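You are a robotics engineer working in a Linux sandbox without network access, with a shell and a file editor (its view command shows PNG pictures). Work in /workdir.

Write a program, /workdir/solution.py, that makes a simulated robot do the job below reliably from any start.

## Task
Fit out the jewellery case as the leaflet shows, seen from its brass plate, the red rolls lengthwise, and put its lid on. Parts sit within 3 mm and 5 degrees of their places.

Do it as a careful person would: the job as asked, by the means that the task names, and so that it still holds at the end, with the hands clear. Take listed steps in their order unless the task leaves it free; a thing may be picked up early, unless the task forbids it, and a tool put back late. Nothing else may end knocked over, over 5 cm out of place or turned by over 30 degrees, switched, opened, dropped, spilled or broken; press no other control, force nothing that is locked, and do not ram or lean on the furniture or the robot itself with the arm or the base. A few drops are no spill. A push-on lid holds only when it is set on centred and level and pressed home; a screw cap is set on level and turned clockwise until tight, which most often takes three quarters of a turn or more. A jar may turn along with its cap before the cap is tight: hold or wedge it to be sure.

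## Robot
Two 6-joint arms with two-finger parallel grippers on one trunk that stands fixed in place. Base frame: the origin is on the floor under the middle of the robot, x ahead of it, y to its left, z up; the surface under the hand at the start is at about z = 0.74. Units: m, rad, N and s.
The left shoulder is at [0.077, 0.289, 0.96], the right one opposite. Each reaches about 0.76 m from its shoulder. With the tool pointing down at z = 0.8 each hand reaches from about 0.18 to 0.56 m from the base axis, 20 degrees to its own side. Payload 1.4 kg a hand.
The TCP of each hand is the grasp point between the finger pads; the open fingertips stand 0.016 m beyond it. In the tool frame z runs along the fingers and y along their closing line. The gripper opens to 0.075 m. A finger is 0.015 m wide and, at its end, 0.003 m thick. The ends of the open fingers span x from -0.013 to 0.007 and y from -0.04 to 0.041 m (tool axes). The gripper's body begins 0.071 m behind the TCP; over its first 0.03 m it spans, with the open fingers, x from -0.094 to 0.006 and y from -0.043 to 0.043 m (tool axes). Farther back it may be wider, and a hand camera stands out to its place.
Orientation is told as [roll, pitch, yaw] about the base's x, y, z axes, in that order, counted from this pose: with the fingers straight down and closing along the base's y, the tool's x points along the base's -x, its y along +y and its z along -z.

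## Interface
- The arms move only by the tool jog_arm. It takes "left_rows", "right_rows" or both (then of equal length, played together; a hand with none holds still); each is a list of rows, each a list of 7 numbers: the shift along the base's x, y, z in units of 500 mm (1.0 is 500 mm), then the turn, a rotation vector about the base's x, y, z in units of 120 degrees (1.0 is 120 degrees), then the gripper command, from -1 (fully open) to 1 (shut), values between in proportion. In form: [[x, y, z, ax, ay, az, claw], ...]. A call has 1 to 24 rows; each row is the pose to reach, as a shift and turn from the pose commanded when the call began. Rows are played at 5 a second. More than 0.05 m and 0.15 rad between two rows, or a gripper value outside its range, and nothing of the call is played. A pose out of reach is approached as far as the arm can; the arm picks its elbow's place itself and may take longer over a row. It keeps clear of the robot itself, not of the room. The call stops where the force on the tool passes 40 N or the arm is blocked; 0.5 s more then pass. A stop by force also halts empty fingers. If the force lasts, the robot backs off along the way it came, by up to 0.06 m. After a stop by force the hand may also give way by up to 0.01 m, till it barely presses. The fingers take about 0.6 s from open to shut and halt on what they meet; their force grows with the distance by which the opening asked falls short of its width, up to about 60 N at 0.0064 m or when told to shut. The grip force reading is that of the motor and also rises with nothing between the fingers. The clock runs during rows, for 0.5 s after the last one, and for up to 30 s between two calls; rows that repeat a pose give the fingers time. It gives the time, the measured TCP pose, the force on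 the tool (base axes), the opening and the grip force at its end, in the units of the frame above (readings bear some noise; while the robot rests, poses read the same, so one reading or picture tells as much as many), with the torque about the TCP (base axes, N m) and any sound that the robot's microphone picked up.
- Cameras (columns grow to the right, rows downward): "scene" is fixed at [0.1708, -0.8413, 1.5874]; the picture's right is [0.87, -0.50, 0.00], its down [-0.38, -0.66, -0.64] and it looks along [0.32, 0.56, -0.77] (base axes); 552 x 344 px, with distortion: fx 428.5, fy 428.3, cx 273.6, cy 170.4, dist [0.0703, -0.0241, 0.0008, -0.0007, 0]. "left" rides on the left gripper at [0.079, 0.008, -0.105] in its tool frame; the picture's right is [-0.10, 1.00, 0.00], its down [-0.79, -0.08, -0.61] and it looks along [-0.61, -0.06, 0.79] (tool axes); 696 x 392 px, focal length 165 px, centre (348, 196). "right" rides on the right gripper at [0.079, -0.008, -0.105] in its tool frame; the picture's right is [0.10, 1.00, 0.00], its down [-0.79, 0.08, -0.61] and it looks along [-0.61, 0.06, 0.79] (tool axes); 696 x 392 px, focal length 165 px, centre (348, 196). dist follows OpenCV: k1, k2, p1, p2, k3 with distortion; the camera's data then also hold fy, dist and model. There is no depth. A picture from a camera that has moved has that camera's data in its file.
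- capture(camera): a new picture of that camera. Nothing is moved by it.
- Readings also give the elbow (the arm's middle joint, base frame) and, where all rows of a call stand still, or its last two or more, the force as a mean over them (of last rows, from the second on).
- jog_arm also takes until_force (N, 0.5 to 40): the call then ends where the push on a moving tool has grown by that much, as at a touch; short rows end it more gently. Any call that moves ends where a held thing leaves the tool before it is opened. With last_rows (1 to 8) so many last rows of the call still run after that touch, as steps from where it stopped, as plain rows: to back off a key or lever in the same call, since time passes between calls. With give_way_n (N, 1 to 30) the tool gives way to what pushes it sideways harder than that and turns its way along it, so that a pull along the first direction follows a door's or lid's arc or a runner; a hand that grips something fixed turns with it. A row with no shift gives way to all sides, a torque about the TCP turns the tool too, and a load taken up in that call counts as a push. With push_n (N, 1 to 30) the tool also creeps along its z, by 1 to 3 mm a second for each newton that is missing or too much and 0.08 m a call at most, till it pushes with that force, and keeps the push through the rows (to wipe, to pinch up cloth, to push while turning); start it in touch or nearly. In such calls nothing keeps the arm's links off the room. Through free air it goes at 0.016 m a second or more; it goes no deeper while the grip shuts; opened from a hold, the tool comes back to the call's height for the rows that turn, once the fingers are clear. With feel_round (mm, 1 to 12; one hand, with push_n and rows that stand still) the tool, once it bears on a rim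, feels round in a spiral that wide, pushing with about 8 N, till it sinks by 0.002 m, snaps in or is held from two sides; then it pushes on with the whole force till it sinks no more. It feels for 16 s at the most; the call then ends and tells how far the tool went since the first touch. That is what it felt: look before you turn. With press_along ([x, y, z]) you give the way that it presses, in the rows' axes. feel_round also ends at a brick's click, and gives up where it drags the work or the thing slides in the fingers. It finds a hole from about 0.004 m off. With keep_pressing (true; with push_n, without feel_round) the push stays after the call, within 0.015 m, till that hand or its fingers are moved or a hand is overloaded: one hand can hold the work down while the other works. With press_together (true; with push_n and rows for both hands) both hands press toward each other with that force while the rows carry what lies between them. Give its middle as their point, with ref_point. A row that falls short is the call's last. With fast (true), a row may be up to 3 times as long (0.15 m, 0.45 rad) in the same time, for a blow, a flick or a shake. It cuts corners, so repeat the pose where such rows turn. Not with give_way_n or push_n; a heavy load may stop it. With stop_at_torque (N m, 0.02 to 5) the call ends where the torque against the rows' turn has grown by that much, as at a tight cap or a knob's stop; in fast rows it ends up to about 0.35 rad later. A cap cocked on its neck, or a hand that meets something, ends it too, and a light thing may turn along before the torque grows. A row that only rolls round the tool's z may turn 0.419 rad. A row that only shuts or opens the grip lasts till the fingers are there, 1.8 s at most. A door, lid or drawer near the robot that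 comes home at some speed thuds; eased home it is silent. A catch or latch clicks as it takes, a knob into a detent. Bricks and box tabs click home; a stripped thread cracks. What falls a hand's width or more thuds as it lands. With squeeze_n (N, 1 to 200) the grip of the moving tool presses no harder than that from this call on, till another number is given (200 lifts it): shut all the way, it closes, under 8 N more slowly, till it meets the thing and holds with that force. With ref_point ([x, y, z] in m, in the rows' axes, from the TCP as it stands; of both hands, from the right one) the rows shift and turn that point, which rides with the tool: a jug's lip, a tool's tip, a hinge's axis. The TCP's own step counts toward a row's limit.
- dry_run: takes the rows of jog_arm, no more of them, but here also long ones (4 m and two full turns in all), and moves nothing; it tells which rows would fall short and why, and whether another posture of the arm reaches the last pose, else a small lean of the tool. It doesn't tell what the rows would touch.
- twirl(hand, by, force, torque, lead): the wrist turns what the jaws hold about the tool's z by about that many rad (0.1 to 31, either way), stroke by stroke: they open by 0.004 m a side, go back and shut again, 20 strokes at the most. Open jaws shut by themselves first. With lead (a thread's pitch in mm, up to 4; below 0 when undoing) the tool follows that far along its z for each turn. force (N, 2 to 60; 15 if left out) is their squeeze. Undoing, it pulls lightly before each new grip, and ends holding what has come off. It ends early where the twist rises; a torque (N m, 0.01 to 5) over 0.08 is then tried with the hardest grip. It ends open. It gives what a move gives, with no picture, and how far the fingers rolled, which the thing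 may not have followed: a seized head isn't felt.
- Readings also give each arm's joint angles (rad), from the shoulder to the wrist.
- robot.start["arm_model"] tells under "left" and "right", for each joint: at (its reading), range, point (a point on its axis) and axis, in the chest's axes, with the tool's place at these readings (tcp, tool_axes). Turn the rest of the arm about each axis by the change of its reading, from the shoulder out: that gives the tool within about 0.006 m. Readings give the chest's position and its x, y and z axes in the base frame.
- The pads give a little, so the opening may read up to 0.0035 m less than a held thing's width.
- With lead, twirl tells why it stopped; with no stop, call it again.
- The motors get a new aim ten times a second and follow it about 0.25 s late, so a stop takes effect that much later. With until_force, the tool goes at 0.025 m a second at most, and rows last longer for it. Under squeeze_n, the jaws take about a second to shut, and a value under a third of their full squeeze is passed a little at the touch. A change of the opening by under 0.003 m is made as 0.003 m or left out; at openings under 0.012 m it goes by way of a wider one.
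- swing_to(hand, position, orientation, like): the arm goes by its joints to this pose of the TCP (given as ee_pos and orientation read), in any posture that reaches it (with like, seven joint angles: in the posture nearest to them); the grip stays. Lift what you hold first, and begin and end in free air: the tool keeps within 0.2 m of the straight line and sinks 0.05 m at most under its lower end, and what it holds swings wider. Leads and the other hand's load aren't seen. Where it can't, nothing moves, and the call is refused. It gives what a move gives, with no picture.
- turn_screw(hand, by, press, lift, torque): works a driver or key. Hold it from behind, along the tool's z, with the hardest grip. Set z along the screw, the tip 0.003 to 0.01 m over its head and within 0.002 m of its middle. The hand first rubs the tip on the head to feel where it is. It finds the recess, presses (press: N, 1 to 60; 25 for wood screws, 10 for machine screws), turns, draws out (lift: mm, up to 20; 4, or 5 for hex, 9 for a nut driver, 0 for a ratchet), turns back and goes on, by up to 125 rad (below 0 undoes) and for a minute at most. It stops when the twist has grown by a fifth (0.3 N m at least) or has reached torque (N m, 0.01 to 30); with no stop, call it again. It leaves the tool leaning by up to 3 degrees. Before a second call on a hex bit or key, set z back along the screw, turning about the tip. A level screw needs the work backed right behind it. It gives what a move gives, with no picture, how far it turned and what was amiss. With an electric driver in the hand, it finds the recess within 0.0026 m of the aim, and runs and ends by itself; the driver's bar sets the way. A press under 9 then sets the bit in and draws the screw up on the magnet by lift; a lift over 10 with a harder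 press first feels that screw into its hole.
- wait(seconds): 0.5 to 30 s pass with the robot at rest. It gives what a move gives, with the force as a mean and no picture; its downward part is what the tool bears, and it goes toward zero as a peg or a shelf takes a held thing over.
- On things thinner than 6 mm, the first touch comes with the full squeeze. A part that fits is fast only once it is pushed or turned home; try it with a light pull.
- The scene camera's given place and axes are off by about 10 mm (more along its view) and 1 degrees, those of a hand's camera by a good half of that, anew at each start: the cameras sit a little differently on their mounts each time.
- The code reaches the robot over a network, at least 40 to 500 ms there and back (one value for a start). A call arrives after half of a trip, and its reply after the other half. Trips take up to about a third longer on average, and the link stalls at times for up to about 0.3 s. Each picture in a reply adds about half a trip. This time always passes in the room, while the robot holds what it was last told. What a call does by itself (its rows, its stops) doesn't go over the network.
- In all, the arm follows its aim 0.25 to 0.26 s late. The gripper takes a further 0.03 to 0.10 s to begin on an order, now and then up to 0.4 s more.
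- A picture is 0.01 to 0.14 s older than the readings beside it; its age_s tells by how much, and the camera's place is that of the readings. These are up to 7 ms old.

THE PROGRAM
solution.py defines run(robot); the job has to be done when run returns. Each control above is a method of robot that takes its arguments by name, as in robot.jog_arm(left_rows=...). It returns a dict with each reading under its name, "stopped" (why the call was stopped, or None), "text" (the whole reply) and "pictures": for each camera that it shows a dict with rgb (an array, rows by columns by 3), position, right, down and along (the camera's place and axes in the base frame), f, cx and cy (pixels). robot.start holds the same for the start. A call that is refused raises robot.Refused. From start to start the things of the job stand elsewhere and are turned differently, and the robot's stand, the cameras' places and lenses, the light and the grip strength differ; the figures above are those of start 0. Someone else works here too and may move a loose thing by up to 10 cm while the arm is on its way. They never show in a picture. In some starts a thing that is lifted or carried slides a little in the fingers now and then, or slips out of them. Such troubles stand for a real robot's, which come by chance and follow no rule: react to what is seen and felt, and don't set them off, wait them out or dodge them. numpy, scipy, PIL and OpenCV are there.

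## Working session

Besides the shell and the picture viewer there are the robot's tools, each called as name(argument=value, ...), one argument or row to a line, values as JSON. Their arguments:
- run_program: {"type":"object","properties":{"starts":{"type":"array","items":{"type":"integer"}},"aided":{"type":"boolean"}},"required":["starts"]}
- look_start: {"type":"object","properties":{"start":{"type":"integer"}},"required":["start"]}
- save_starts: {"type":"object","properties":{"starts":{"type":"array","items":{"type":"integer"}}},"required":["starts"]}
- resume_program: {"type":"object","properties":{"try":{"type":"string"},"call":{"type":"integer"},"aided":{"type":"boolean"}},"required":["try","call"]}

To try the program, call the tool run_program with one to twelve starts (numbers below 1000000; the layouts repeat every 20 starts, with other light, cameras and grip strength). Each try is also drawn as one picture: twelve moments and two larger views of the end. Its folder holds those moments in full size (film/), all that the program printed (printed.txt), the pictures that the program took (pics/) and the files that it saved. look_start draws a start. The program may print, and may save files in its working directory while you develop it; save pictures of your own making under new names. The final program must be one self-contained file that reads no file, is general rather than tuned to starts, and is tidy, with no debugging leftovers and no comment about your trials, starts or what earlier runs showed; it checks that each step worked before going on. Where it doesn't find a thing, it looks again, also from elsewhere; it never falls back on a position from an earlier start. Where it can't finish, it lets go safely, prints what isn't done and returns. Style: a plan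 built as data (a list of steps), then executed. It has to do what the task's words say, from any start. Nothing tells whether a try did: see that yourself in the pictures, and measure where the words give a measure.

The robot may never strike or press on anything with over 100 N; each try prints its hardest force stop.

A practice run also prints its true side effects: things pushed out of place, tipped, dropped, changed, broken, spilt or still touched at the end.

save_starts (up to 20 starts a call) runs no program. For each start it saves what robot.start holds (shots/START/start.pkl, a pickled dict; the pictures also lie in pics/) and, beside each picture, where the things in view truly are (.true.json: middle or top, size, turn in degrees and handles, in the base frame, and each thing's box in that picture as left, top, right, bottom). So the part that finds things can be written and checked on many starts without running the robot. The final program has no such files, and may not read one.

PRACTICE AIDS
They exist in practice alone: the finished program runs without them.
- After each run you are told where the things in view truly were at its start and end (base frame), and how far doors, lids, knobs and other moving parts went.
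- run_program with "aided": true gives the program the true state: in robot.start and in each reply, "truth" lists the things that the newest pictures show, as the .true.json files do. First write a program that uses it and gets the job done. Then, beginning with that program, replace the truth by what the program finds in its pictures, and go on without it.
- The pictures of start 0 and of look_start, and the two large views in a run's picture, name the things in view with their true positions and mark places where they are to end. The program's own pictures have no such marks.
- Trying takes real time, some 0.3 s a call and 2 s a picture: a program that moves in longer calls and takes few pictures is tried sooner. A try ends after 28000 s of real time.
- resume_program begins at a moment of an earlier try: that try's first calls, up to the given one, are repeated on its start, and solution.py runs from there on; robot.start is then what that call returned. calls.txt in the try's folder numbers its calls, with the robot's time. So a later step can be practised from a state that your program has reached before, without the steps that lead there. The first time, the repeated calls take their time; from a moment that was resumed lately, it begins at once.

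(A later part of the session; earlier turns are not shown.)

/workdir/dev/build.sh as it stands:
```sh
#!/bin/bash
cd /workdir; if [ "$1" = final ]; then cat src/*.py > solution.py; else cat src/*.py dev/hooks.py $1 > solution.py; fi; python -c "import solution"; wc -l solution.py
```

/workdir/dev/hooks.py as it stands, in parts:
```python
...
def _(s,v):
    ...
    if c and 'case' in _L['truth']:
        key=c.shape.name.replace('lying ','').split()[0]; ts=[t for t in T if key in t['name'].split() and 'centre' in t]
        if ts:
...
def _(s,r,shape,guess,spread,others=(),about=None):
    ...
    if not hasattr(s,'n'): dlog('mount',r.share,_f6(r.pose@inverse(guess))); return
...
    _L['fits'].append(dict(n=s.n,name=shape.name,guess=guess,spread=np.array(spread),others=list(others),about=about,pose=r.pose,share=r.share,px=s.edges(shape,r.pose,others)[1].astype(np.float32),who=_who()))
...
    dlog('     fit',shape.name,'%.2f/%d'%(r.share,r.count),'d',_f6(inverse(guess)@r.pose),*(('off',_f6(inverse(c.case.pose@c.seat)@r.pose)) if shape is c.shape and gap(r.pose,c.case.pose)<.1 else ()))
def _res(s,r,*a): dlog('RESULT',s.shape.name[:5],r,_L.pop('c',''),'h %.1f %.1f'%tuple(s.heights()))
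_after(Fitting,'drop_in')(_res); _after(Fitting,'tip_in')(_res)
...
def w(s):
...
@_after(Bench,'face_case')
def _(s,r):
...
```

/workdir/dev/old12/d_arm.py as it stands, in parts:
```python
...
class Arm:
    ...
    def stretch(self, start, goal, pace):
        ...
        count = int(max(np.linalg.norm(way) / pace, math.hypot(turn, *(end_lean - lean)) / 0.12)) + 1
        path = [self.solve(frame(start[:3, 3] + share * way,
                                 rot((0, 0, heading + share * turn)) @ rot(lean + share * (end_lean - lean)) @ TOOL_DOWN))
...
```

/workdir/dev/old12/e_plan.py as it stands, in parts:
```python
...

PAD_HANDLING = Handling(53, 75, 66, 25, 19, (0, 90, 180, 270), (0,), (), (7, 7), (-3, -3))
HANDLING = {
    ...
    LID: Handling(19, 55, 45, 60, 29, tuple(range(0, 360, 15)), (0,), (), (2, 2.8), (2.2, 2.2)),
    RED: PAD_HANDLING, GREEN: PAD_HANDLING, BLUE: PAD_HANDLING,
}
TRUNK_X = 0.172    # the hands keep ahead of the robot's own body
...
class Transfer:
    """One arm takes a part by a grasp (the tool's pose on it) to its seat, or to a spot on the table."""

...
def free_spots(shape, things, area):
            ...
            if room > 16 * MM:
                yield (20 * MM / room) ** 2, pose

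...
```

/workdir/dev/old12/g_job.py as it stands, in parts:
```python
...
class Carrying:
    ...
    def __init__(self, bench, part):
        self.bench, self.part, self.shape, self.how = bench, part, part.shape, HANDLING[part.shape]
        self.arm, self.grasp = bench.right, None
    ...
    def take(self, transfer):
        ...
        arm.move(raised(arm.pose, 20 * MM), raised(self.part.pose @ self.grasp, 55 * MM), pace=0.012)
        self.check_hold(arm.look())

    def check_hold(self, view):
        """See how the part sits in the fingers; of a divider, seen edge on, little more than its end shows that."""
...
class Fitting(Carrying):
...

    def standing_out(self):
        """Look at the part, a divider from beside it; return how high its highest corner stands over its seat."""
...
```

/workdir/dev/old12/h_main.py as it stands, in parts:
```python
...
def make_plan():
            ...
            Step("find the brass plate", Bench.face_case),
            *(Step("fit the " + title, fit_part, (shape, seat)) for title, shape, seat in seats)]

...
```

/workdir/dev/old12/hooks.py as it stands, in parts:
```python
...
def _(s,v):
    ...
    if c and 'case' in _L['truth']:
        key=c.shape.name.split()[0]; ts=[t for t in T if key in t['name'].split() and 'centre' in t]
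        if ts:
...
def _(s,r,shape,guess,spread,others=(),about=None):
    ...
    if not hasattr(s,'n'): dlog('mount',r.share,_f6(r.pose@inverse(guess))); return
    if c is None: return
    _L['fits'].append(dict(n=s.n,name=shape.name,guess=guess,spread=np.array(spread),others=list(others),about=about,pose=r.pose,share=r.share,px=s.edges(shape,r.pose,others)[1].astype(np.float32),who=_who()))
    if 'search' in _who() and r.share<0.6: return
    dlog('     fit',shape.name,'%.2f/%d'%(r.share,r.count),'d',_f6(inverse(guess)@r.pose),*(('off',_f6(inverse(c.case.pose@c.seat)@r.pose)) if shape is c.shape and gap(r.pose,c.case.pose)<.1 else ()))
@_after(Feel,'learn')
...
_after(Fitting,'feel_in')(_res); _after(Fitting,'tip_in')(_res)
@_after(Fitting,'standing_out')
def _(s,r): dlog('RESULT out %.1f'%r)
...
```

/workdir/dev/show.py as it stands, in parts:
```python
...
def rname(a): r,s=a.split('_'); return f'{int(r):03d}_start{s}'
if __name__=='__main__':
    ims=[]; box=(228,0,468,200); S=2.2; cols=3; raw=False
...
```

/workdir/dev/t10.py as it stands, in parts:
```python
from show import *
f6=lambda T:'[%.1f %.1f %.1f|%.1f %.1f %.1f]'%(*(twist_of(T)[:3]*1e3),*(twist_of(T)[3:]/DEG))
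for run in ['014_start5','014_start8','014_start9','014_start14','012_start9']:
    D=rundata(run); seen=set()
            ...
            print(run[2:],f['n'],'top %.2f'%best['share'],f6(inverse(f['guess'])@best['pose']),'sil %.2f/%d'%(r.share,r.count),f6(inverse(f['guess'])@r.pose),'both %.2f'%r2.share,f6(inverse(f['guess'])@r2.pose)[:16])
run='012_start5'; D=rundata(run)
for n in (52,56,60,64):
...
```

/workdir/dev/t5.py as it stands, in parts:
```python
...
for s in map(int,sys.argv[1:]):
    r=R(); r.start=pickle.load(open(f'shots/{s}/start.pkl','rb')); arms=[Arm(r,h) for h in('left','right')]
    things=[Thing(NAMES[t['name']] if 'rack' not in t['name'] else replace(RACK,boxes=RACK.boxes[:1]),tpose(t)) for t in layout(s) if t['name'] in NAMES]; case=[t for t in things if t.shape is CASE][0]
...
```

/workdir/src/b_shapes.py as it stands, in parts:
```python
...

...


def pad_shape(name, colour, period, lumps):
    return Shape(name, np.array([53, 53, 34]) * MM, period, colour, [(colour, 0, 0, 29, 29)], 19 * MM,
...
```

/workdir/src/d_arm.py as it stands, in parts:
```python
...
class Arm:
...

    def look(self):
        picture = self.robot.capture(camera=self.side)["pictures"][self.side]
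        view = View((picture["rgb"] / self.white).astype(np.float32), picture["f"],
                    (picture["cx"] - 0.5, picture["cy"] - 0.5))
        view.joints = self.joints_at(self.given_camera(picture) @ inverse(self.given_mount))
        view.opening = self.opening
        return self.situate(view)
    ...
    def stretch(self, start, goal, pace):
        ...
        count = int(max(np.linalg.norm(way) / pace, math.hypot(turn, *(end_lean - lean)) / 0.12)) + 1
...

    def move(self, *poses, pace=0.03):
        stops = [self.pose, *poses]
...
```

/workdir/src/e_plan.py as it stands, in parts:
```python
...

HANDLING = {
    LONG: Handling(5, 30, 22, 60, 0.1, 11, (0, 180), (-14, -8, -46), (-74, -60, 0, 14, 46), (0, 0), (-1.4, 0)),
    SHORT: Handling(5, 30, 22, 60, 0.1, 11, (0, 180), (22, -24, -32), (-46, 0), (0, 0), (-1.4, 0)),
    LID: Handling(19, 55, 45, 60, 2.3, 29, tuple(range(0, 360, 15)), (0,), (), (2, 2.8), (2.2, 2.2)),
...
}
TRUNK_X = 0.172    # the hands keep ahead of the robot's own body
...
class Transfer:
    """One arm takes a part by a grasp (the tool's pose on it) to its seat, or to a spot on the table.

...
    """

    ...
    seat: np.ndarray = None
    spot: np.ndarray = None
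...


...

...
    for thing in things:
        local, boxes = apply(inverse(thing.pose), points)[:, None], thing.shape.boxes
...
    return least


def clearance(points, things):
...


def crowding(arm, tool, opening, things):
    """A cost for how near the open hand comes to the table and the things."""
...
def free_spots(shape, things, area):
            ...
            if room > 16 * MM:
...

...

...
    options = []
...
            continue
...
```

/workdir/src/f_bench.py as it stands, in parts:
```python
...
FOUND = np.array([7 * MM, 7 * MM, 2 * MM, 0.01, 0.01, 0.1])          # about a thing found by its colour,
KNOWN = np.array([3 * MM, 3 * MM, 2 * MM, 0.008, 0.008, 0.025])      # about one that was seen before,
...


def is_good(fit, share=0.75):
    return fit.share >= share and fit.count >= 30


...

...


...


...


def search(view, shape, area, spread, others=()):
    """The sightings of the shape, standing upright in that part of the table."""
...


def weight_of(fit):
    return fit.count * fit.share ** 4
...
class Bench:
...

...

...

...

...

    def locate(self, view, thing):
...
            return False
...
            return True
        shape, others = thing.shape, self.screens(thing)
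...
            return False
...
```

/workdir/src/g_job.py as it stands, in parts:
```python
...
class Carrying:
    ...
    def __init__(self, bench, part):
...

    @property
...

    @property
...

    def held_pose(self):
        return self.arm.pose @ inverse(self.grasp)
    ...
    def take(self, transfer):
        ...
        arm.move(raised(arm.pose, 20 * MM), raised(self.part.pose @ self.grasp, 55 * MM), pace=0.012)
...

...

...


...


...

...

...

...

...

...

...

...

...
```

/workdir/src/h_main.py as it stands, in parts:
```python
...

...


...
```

View /workdir/v/a.png

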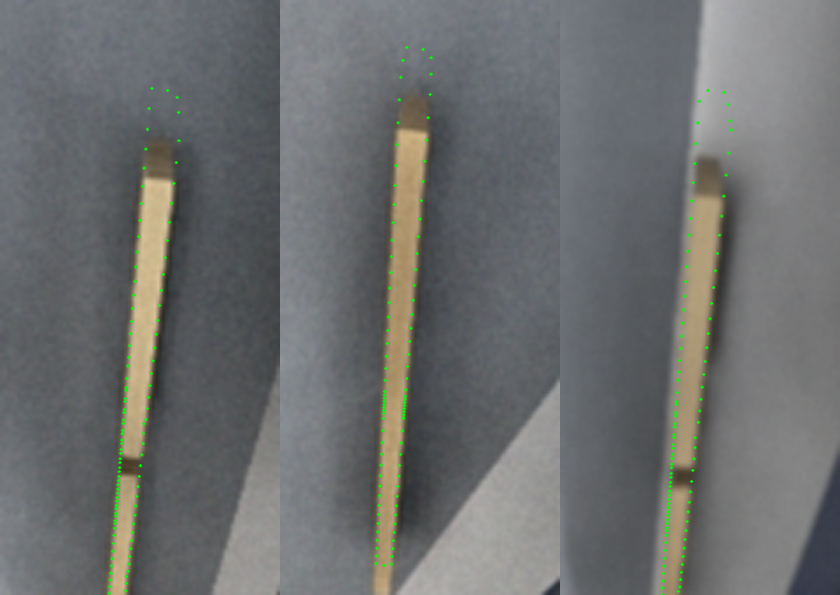

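```bash
cd /workdir; python - <<'E'
def rep(a,b,new):
    global s
    i=s.index(a); j=s.index(b,i) if b else len(s); s=s[:i]+new+s[j:]
def sub(a,b):
    global s
    assert a in s,a
    s=s.replace(a,b)
p='src/b_shapes.py'; s=open(p).read()
rep('def top_face','def pad_shape','''def aspects(shape):
    """The ways in which a shape may show: a divider by its colour against the table, by its light top against wood."""
    if shape in DIVIDERS:
        return [replace(shape, edges=shape.edges[abs(shape.edges[:, 4]) > 0.5]), replace(shape, lumps=[])]
    return [shape, replace(shape, colour="light")] if shape in LYING.values() else [shape]


''')
open(p,'w').write(s)

p='src/d_arm.py'; s=open(p).read()
rep('        path = [self.solve(frame(start','    def move(','''        stations, path = [0], [self.joints if first is None else first]
        for station in range(1, count + 1):
            share = station / count
            matrix = rot((0, 0, heading + share * turn)) @ rot(lean + share * (end_lean - lean)) @ TOOL_DOWN
            joints = self.solve(frame(start[:3, 3] + share * way, matrix))
            if station == count or self.model.margin(joints) > 0.02:
                stations.append(station)
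                path.append(joints)
        return np.array([np.interp(range(1, count + 1), stations, angles) for angles in zip(*path)]).T

''')
open(p,'w').write(s)

p='src/e_plan.py'; s=open(p).read()
sub("    RED: PAD_HANDLING, GREEN: PAD_HANDLING, BLUE: PAD_HANDLING,\n","""    **dict.fromkeys(PADS, Handling(53, 75, 66, 25, 0.2, 19, (0, 90, 180, 270), (0,), (), (7, 7), (-3, -3))),
    **dict.fromkeys(LYING.values(), Handling(24, 46, 46, 40, 0.1, -1, (0, 180), (-20, 20), (0,), (0, 0), (0, 0))),
""")
rep('PAD_HANDLING = ','HANDLING = {\n','')
s=s.replace('HANDLING = Handling(53, 75, 66, 25, 0.2, 19, (0, 90, 180, 270), (0,), (), (7, 7), (-3, -3))\nHANDLING = {','HANDLING = {')
sub('''    """One arm takes a part by a grasp (the tool's pose on it) to its seat, or to a spot on the table."""''',
    '''    """One arm takes a part by a grasp (the tool's pose on it) to its seat, or to a spot on the table.

    With a second grasp, the spot is in the air, and the other arm takes the part over there.
    """''')
sub("    spot: np.ndarray = None\n","    spot: np.ndarray = None\n    second_grasp: np.ndarray = None\n")
rep('def clearance(','def crowding','''def distances(points, things):
    """How far each point is from the nearest of the things."""
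    least = np.full(len(points), math.inf)
    for thing in things:
        local, boxes = apply(inverse(thing.pose), points)[:, None], thing.shape.boxes
        least = np.minimum(least, np.linalg.norm(local - np.clip(local, boxes[:, 0], boxes[:, 1]), axis=2).min(1))
    return least


def clearance(points, things):
    return distances(points, things).min()


''')
sub("yield (20 * MM / room) ** 2, pose","yield (20 * MM / room) ** 2 + 8 * max(0.33 - points[:, 0].min(), 0), pose")
s=s.rstrip('\n')+'''


def plan_handover(arms, part, things, failed):
    """The easiest way to take a lying divider by its edges and offer its faces to the other hand."""
    takes = shunning([Transfer(arm, *way) for arm in arms for way in grasps(part.shape, False)], failed)
    options = []
    for take in with_pick(takes, part.shape, part.pose, [thing for thing in things if thing is not part], 16):
        taker, ahead = next(arm for arm in arms if arm is not take.arm), np.sign(take.grasp[0, 0])
        second = frame((take.grasp[0, 3] + ahead * 46 * MM, 0, TIP + 3 * MM), tool_turn(math.acos(ahead)))
        if abs(second[0, 3]) > part.shape.size[0] / 2 - 20 * MM:
            continue
        for x, yaw, roll in itertools.product((0.32, 0.4), np.arange(0, 360, 20) * DEG, (-0.85, -0.65, 0.65, 0.85)):
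            pose = frame((x, 0, TABLE_Z + 0.13), rot((0, 0, yaw)) @ rot((roll, 0, 0)))
            spot = pose @ inverse(FALLEN)
            tools = [(take.arm, spot @ take.grasp), (taker, pose @ second)]
            if all(tool[2, 2] < -0.3 and tool[1, 2] * np.sign(arm.model.base[1]) < -0.4 for arm, tool in tools):
                cost = sum(strain(arm, tool @ frame((0, 0, -back))) for arm, tool in tools for back in (0, 0.08))
                options.append(replace(take, cost=take.cost + cost, spot=spot, second_grasp=second))
    return min((option for option in options if option.cost < math.inf), key=lambda option: option.cost, default=None)
'''
open(p,'w').write(s)

p='src/f_bench.py'; s=open(p).read()
rep('KNOWN = np.array','\n\ndef is_good','''KNOWN = np.array([3 * MM, 3 * MM, 2 * MM, 0.008, 0.008, 0.025])      # about one that was seen before,
PERCHED = np.array([4 * MM, 4 * MM, 6 * MM, 0.08, 0.08, 0.05])       # and about one that rests on another
''')
rep('def search(','def weight_of','''def is_level(pose):
    return tilt_of(pose) < 0.04 and pose[2, 3] < TABLE_Z + 12 * MM


def is_plausible(view, shape, fit, share=0.75):
    return is_good(fit, share) and (shape is not RED or rolls_lie_along(view, fit.pose))


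def guesses(view, shape, area):
    """Upright poses in that part of the table where the shape's colours show."""
    turns = (0, math.pi / 2) if shape is RED else np.arange(0, shape.period - 0.01, math.pi)
    return [pose @ upright(0, 0, 0, turn) for _, pose in view.candidates(shape, *area, 4) for turn in turns]


def search(view, shape, area, spread, others=()):
    """The sightings of the shape, standing upright in that part of the table."""
    fits = (view.fit(shape, pose, spread, others) for pose in guesses(view, shape, area))
    return [fit for fit in fits if is_plausible(view, shape, fit)]


''')
rep('    def locate(self',None,'''    def aspects_of(self, shape):
        if shape is RACK:
            return [rack_shape([(thing.shape, thing.local) for thing in self.things if thing.holder is self.rack])]
        return aspects(shape)

    def has_room(self, thing, shape, pose):
        """Whether the thing could be there without reaching into the table or the other things."""
        core = np.vstack([low + np.outer(np.linspace(0.2, 0.8, 9), high - low) for low, high in shape.boxes])
        others = [other for other in self.things if other is not thing and other.holder is not thing]
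        sunk = apply(pose, shape.boxes.reshape(-1, 3))[:, 2].min() < TABLE_Z - 10 * MM
        return not sunk and (distances(apply(pose, core), others) == 0).mean() < 0.25

    def refit(self, view, shape, pose, others, spread=None):
        """The best fit near a pose; wood with long edges is also tried shifted along them."""
        spread = (KNOWN if is_level(pose) else PERCHED) if spread is None else spread
        fit, aspect = max(((view.fit(aspect, pose, spread, others), aspect) for aspect in self.aspects_of(shape)),
                          key=lambda entry: weight_of(entry[0]))
        shifts = np.arange(-16, 17, 4) * MM if shape.colour == "beech" and fit.share > 0.5 else []
        return max([fit] + [view.fit(aspect, fit.pose @ frame((x, 0, 0)), spread / 2, others) for x in shifts],
                   key=lambda fit: fit.share + fit.count / 5000)

    def settle(self, thing, shape, pose, holder=None):
        """Note a thing's pose, turned as little as its looks allow."""
        thing.shape = shape
        thing.put(max(alike(shape, pose), key=lambda turned: turned[:3, 0] @ thing.pose[:3, 0]), holder)

    def locate(self, view, thing):
        """Bring the pose of a thing up to date; tell if it was seen."""
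        if thing.holder is not None and not self.locate(view, thing.holder):
            return False
        if thing.holder is self.case:
            return True
        shape, others = thing.shape, self.screens(thing)
        fit = self.refit(view, shape, thing.pose, others)
        if thing.holder is None and not is_plausible(view, shape, fit, 0.66 if shape is CASE else 0.8):
            found = search(view, self.aspects_of(shape)[0], thing.pose[:2, 3] + [[-0.13], [0.13]], FOUND, others)
            fits = [self.refit(view, shape, other.pose, others, KNOWN / 2) for other in found
                    if self.has_room(thing, shape, other.pose)]
            fit = max(fits + [fit], key=lambda fit: weight_of(fit) * is_plausible(view, shape, fit, 0.6))
        if not is_plausible(view, shape, fit, 0.6 if shape is CASE else 0.68):
            return False
        self.settle(thing, shape, fit.pose, thing.holder)
        return True

    def sightings(self, views, thing, shape, tumbled):
        """(weight, view, shape, pose) for the places near the thing where at least two views show that shape."""
        others = [(other.pose, other.shape.boxes) for other in self.things
                  if other is not thing and other.holder is not thing]
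        random, found = np.random.default_rng(0), []
        for view in views:
            starts = guesses(view, self.aspects_of(shape)[0], thing.pose[:2, 3] + [[-0.16], [0.16]])
            starts += [thing.pose, thing.pose @ upright(0, 0, 0, math.pi)] * (1 + 2 * tumbled)
            if tumbled:
                starts = [raised(pose @ nudge(random.normal(size=6) * (0.012, 0.012, 0, 0.15, 0.12, 0.1)),
                                 random.uniform(0, 35 * MM)) for pose in starts for _ in range(12)]
            fits = [view.fit(aspect, pose, 1.5 * PERCHED if tumbled else FOUND, others)
                    for pose in starts for aspect in self.aspects_of(shape)]
            fits = [fit for fit in fits if is_plausible(view, shape, fit, 0.6) and self.has_room(thing, shape, fit.pose)]
            for first in sorted(fits, key=weight_of)[-3:]:
                seen = [(self.refit(other, shape, first.pose, others), other) for other in views]
                seen = [(fit, other) for fit, other in seen if is_plausible(other, shape, fit, 0.7 if tumbled else 0.82)
                        and self.has_room(thing, shape, fit.pose)]
                if len(seen) > 1:
                    fit, best = max(seen, key=lambda entry: weight_of(entry[0]))
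                    found.append((sum(weight_of(fit) for fit, _ in seen), best, shape, fit.pose))
        return found

    def find_again(self, thing):
        """Look for a thing from several places: it may have been moved, or have fallen over or onto something."""
        target = thing.pose[:3, 3]
        arm = min(self.arms, key=lambda arm: np.linalg.norm(arm.model.base - target))
        shapes = next((pair for pair in LYING.items() if thing.shape in pair), [thing.shape])
        for distance, headings in ((0.26, (-0.9, 0.0, 0.9)), (0.34, (1.6, 0.5, -0.5, -1.6))):
            views = list(self.look_from(arm, [vantage(arm, target, distance, heading, 0.15) for heading in headings]))
            if thing is self.case or thing.holder is self.rack:
                if any(self.locate(view, thing) for view in views):
                    return
            for tumbled in (False, True):
                found = [entry for shape in shapes for entry in self.sightings(views, thing, shape, tumbled)]
                if found:
                    _, view, shape, pose = max(found, key=lambda entry: entry[0])
                    slotted = shape in DIVIDERS and gap(pose, self.case.pose) < 0.06 and self.locate(view, self.case)
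                    return self.settle(thing, shape, pose, self.case if slotted else None)
        raise Trouble(f"the {thing.shape.name} is not to be found")
''')
open(p,'w').write(s)

p='src/g_job.py'; s=open(p).read()
rep('        self.bench, self.part, self.shape','    def held_pose','''        self.bench, self.part, self.arm, self.grasp = bench, part, bench.right, None

    @property
    def shape(self):
        return self.part.shape

    @property
    def how(self):
        return HANDLING[self.part.shape]

''')
sub("        self.check_hold(arm.look())\n\n    def check_hold","        self.check_hold()\n\n    def check_hold")
rep('    def check_hold(self','        fit = slid if','''    def check_hold(self, view=None):
        """Make sure that the part is held, and see how it sits in the fingers; a divider shows only its edge."""
        guess = self.held_pose()
        self.part.put(guess)
        if not self.is_held():
            raise Trouble(f"the {self.shape.name} has slipped out of the fingers")
        if self.shape.colour == "beech":
            return
        view = view or self.arm.look()
        across = view.tool[:3, 1]
        along = unit(np.cross(across, guess[:3, 2]))
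        pinch = frame(apply(view.tool, (0, 0, 9 * MM)), np.array([along, across, np.cross(along, across)]).T)
        firm, slid = (view.fit(self.shape, guess, spread, about=pinch) for spread in (FIRM, SLID))
''')
sub("        self.check_hold(arm.look())\n        standing","        self.check_hold()\n        standing")
sub("""        self.set_down(min(spots, key=lambda entry: entry[0])[1])
""","""        self.set_down(min(spots, key=lambda entry: entry[0])[1])

    def hand_over(self, transfer):
        \"\"\"Give a divider that is held by its edges to the other hand, which takes it by its faces.\"\"\"
        bench, giver, back = self.bench, self.arm, frame((0, 0, -0.08))
        taker = next(arm for arm in bench.arms if arm is not giver)
        self.carry(transfer.spot)
        self.check_hold()
        goal = self.held_pose() @ FALLEN @ transfer.second_grasp
        taker.claw = claw_for(60 * MM)
        bench.parked.discard(taker)
        taker.travel(goal @ back, 0, math.inf)
        taker.move(goal, pace=0.012)
        taker.grip(0, HANDLING[LONG].squeeze)
        if not 2 * MM < taker.opening < 9 * MM:
            taker.grip(OPEN)
            taker.move(goal @ back)
            raise Trouble("the other hand has missed the divider")
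        self.part.shape = next(shape for shape in DIVIDERS if LYING[shape] is self.shape)
        self.arm, self.grasp = taker, transfer.second_grasp
        giver.grip(60 * MM)
        giver.move(giver.pose @ back, pace=0.012)
""")
rep('PERCHED = np.array','\n\nclass Fitting','''SLOTTED = np.array([3 * MM, 0.2 * MM, 6 * MM, 0.004, 0.06, 0.002])   # doubts about a divider that its slots guide
''')
rep('        self.transfer = plan_transfer','        if self.transfer is None','''        if self.shape in LYING.values():
            self.transfer = plan_handover(bench.arms, self.part, bench.things, self.failed)
        else:
            self.transfer = plan_transfer(bench.arms, self.part, self.seat, self.case, bench.things, bench.area, self.failed)
''')
rep('    def look(self):','    def hover','''    def look(self):
        view = self.arm.look()
        self.check_hold(view)
        return view

''')
rep('    def drop_in(self','    def tip_in','''    def drop_in(self, aside):
        """Rest a divider on the rim and sway it between loose fingers, so that its weight takes it into the slots.

        Its trailing end stays on the wall; a light push along it takes that off, too.
        """
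        arm, low = self.arm, self.entering(7, aside)
        self.lower_to(self.rim)
        arm.grip(FORK)
        self.sway(self.entering(self.rim - 5, aside), low, 4.5)
        arm.grip(0, 2)
        arm.press(arm.joints, apply(arm.pose, (0, 0, TIP)), np.tile(self.place[:3, 0] * self.corner[0] * 1.4 * PUSH, (11, 1)))
        arm.grip(FORK)
        self.sway(low, low, 3.5)
        return True

''')
rep('    def standing_out(self',None,'''    def check_home(self):
        """Look at the part, a divider from beside it, and make sure that no corner of it stands high."""
        arm, thin = self.arm, self.shape in DIVIDERS
        arm.claw = claw_for(OPEN)
        poses = [shifted(arm.pose, side * thin * self.place[:3, 1]) for side in (-0.08, 0.08)]
        arm.move(max(poses, key=arm.margin), pace=0.02)
        view = arm.look()
        if self.shape is not LID:
            self.bench.locate(view, self.case)
        shape, others = aspects(self.shape)[-1], self.bench.screens(self.part)
        fits = [view.fit(shape, self.place, SLOTTED if thin else KNOWN, others)]
        if not is_good(fits[0], 0.85):
            fits += [view.fit(shape, raised(self.place, height * MM), SLOTTED if thin else PERCHED, others)
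                     for height in (0, 6, 14, 24)]
        fit = max(fits, key=weight_of)
        highest = apply(inverse(self.place) @ fit.pose, corners((-0.5, -0.5, 0), (0.5, 0.5, 0)) * shape.size)[:, 2].max()
        if fit.share < 0.6 or highest > 6 * MM:
            raise Trouble(f"the {self.shape.name} is not home")

    def recover(self):
        """After a trouble, get the part onto the table or find out where it is."""
        if self.grasp is not None and self.is_held():
            return self.put_aside()
        pose = self.part.pose if self.grasp is None else self.held_pose()
        if self.part.holder is not self.bench.rack or self.grasp is not None:
            self.part.put(upright(*pose[:2, 3], TABLE_Z, yaw_of(pose)))
        self.let_go(self.how.open_to * MM)
        self.arm.claw = claw_for(OPEN)
        self.bench.find_again(self.part)

    def attempt(self):
        """Take the part and bring it to its seat, or a step nearer to that; tell whether it is home."""
        self.approach()
        self.take(self.transfer)
        if self.transfer.second_grasp is not None:
            self.hand_over(self.transfer)
            self.put_aside()
        elif self.transfer.spot is not None:
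            self.set_down(self.transfer.spot)
        else:
            self.insert()
            self.check_home()
        return self.transfer.spot is None

    def run(self):
        troubled = False
        for _ in range(12):
            try:
                if troubled:
                    self.recover()
                troubled, self.transfer = False, None
                if self.attempt():
                    return
            except Trouble as trouble:
                print("Trying again:", trouble)
                self.failed += [self.transfer] if self.transfer and not troubled else []
                troubled = True
        with contextlib.suppress(Trouble):
            self.recover()
        raise Trouble(f"the {self.shape.name} could not be fitted")
''')
open(p,'w').write(s)

p='src/h_main.py'; s=open(p).read()
sub('''def make_plan():''','''def clear_hands(bench):
    for arm in bench.arms:
        bench.park(arm)


def make_plan():''')
sub("for title, shape, seat in seats)]","for title, shape, seat in seats),\n            Step(\"take the hands clear\", clear_hands)]")
sub("""            break
        print("Done""","""            with contextlib.suppress(Trouble):
                clear_hands(bench)
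            return
        print("Done""")
open(p,'w').write(s)

p='dev/hooks.py'; s=open(p).read()
rep("@_after(Fitting,'standing_out')","@_after(Bench,'face_case')","""_ch=Fitting.check_home
def w(s):
    try: _ch(s); dlog('RESULT out home')
    except Trouble: dlog('RESULT out NOT'); raise
Fitting.check_home=w
@_after(Bench,'settle')
def _(s,r,t,*a): dlog('     settle',t.shape.name,_f6(t.pose),t.holder and t.holder.shape.name)
@_after(Bench,'refit')
def _(s,r,v,shape,guess,*a):
    if 'sightings' not in _who() or r.share>0.7: dlog('     fit*',v.n,shape.name,'%.2f/%d'%(r.share,r.count),'d',_f6(inverse(guess)@r.pose))
""")
sub("    if c is None: return\n","    if c is None or 'sightings' in _who() and r.share<0.7: return\n")
sub("    if 'search' in _who() and r.share<0.6: return\n","    if 'search' in _who() and r.share<0.6 or 'refit' in _who() or 'sightings' in _who(): return\n")
sub("key=c.shape.name.split()[0]","key=c.shape.name.replace('lying ','').split()[0]")
open(p,'w').write(s)
E
sed -n '/^HANDLING/,/^}/p' src/e_plan.py | cut -c1-60
cat > dev/fork.py <<'E'
@_after(Fitting,'sway')
def _(s,r,*a): s.arm.look()
E
bash dev/build.sh dev/fork.py
cat > dev/t12.py <<'E'
from show import *
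class R: pass
f6=lambda T:'[%.1f %.1f %.1f|%.1f %.1f %.1f]'%(*(twist_of(T)[:3]*1e3),*(twist_of(T)[3:]/DEG))
def bench(s):
    r=R(); r.start=pickle.load(open(f'shots/{s}/start.pkl','rb')); b=Bench(r)
    b.things=[Thing(NAMES[t['name']] if 'rack' not in t['name'] else RACK,tpose(t)) for t in layout(s) if t['name'] in NAMES]; b.case=[t for t in b.things if t.shape is CASE][0]; b.rack=[t for t in b.things if t.shape is RACK][0]; return b
if __name__=='__main__':
  for s,run,ns,sh,pose in [(14,'012_start14',(459,461,463),LID,upright(0.37,-0.345,.74,50*DEG)),(5,'012_start5',(56,64,80),LONG,upright(.2525,.1577,.74,-90*DEG)),(9,'014_start9',(167,195),SHORT,upright(.444,-.127,.74,3*DEG))]:
    b=bench(s); D=rundata(run); V=[getview(run,D,n) for n in ns]; t=[t for t in b.things if t.shape is sh][0]; t.put(pose)
    for tumbled in (False,True):
        t0=time.time(); F=[e for x in ([sh,LYING[sh]] if sh in LYING else [sh]) for e in b.sightings(V,t,x,tumbled)]; F.sort(key=lambda e:-e[0])
        print(run,tumbled,'%.0fs'%(time.time()-t0),len(F),[(round(e[0]),e[2].name[:7],f6(e[3]),round(tilt_of(e[3])/DEG)) for e in F[:1]+F[-1:]])
    if s==5:
        b.settle(t,F[0][2],F[0][3]); t0=time.time(); tr=plan_handover(b.arms,t,b.things,[]); print(tr.arm.side,tr.cost,f6(tr.spot),f6(tr.grasp),f6(tr.second_grasp),time.time()-t0)
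E
python dev/t12.py
```

```text
HANDLING = {
    LONG: Handling(5, 30, 22, 60, 0.1, 11, (0, 180), (-14, -
    SHORT: Handling(5, 30, 22, 60, 0.1, 11, (0, 180), (22, -
    LID: Handling(19, 55, 45, 60, 2.3, 29, tuple(range(0, 36
    **dict.fromkeys(PADS, Handling(53, 75, 66, 25, 0.2, 19, 
    **dict.fromkeys(LYING.values(), Handling(24, 46, 46, 40,
}
1790 solution.py
012_start14 False 1s 0 []
012_start14 True 8s 9 [(315, 'lid', '[355.9 -392.2 766.1|10.6 -3.7 32.7]', 11), (303, 'lid', '[355.9 -392.2 766.1|10.6 -3.7 32.7]', 11)]
012_start5 False 14s 11 [(807, 'lying l', '[266.9 158.4 742.4|0.3 -0.3 -90.4]', 0), (140, 'long di', '[252.6 116.1 741.2|-0.4 0.5 90.1]', 1)]
012_start5 True 75s 18 [(864, 'lying l', '[266.3 158.0 742.6|1.0 -1.3 -90.5]', 1), (373, 'long di', '[258.4 157.8 734.6|-36.7 38.2 -84.0]', 48)]
left 4.9902774839735695 [323.6 -10.0 876.0|10.0 -56.8 -150.6] [20.0 0.0 15.0|0.0 180.0 0.0] [-26.0 0.0 19.0|180.0 -0.0 0.0] 0.2738626003265381
014_start9 False 4s 5 [(146, 'short d', '[455.4 -129.2 749.6|-0.6 -1.2 3.5]', 1), (111, 'short d', '[442.2 -124.6 740.8|0.0 0.1 -175.9]', 0)]
014_start9 True 32s 10 [(330, 'short d', '[454.7 -115.1 749.5|30.3 -8.3 1.2]', 31), (124, 'short d', '[446.3 -143.1 771.0|5.4 7.6 -177.8]', 6)]
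```

```bash
cd /workdir; cat > dev/ed.py <<'E'
class Ed:
    def __init__(s,p): s.p='/workdir/'+p; s.s=open(s.p).read()
    def __enter__(s): return s
    def __exit__(s,t,*a):
        if t is None: open(s.p,'w').write(s.s)
    def rep(s,a,b,new):
        i=s.s.index(a); j=s.s.index(b,i) if b else len(s.s); s.s=s.s[:i]+new+s.s[j:]
    def sub(s,a,b):
        assert a in s.s,a
        s.s=s.s.replace(a,b)
E
cd dev; python - <<'E'
from ed import Ed
with Ed('src/f_bench.py') as e:
    e.sub("def sightings(self, views, thing, shape, tumbled):","def sightings(self, views, thing, shape):")
    e.rep("            starts = guesses(view, self","            fits = [fit for fit in fits if is_plausible(view, shape, fit, 0.6) and",'''            level = guesses(view, self.aspects_of(shape)[0], thing.pose[:2, 3] + [[-0.16], [0.16]])
            level += [thing.pose, thing.pose @ upright(0, 0, 0, math.pi)]
            tilted = [raised(pose @ nudge(random.normal(size=6) * (0.012, 0.012, 0, 0.15, 0.12, 0.1)), height * MM)
                      for pose in level + 2 * level[-2:] for height in range(0, 36, 4)]
            fits = [view.fit(aspect, pose, spread, others) for poses, spread in ((level, FOUND), (tilted, 1.5 * PERCHED))
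                    for pose in poses for aspect in self.aspects_of(shape)]
''')
    e.sub("0.7 if tumbled else 0.82","0.72")
    e.rep("            for tumbled in (False, True):","        raise Trouble(f\"the {thing.shape.name} is not to be",'''            found = [entry for shape in shapes for entry in self.sightings(views, thing, shape)]
            if found:
                _, view, shape, pose = max(found, key=lambda entry: entry[0])
                slotted = shape in DIVIDERS and gap(pose, self.case.pose) < 0.06 and self.locate(view, self.case)
                return self.settle(thing, shape, pose, self.case if slotted else None)
''')
with Ed('src/g_job.py') as e:
    e.sub('''    def check_home(self):
        """Look at the part, a divider from beside it, and make sure that no corner of it stands high."""''','''    def is_home(self):
        """Look at the part, a divider from beside it, and tell whether all its corners are down."""''')
    e.rep("        highest = apply(inverse","    def recover",'''        highest = apply(inverse(self.place) @ fit.pose, corners((-0.5, -0.5, 0), (0.5, 0.5, 0)) * shape.size)[:, 2].max()
        if fit.share > 0.6 and highest < 6 * MM:
            return True
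        if not is_good(fit):
            raise Trouble(f"the {self.shape.name} is not seen at its place")
        print(f"Trying again: the {self.shape.name} stands {highest / MM:.0f} mm too high")
        self.part.put(fit.pose, self.case if thin else None)
        return False

''')
    e.rep("        else:\n            self.insert()","    def run(self",'''        else:
            self.insert()
        return self.transfer.spot is None and self.is_home()

''')
with Ed('dev/hooks.py') as e:
    e.rep("_ch=Fitting.check_home","@_after(Bench,'settle')","@_after(Fitting,'is_home')\ndef _(s,r): dlog('RESULT out',r)\n")
E
cd ..; bash dev/build.sh dev/fork.py
```

```text
1789 solution.py
```

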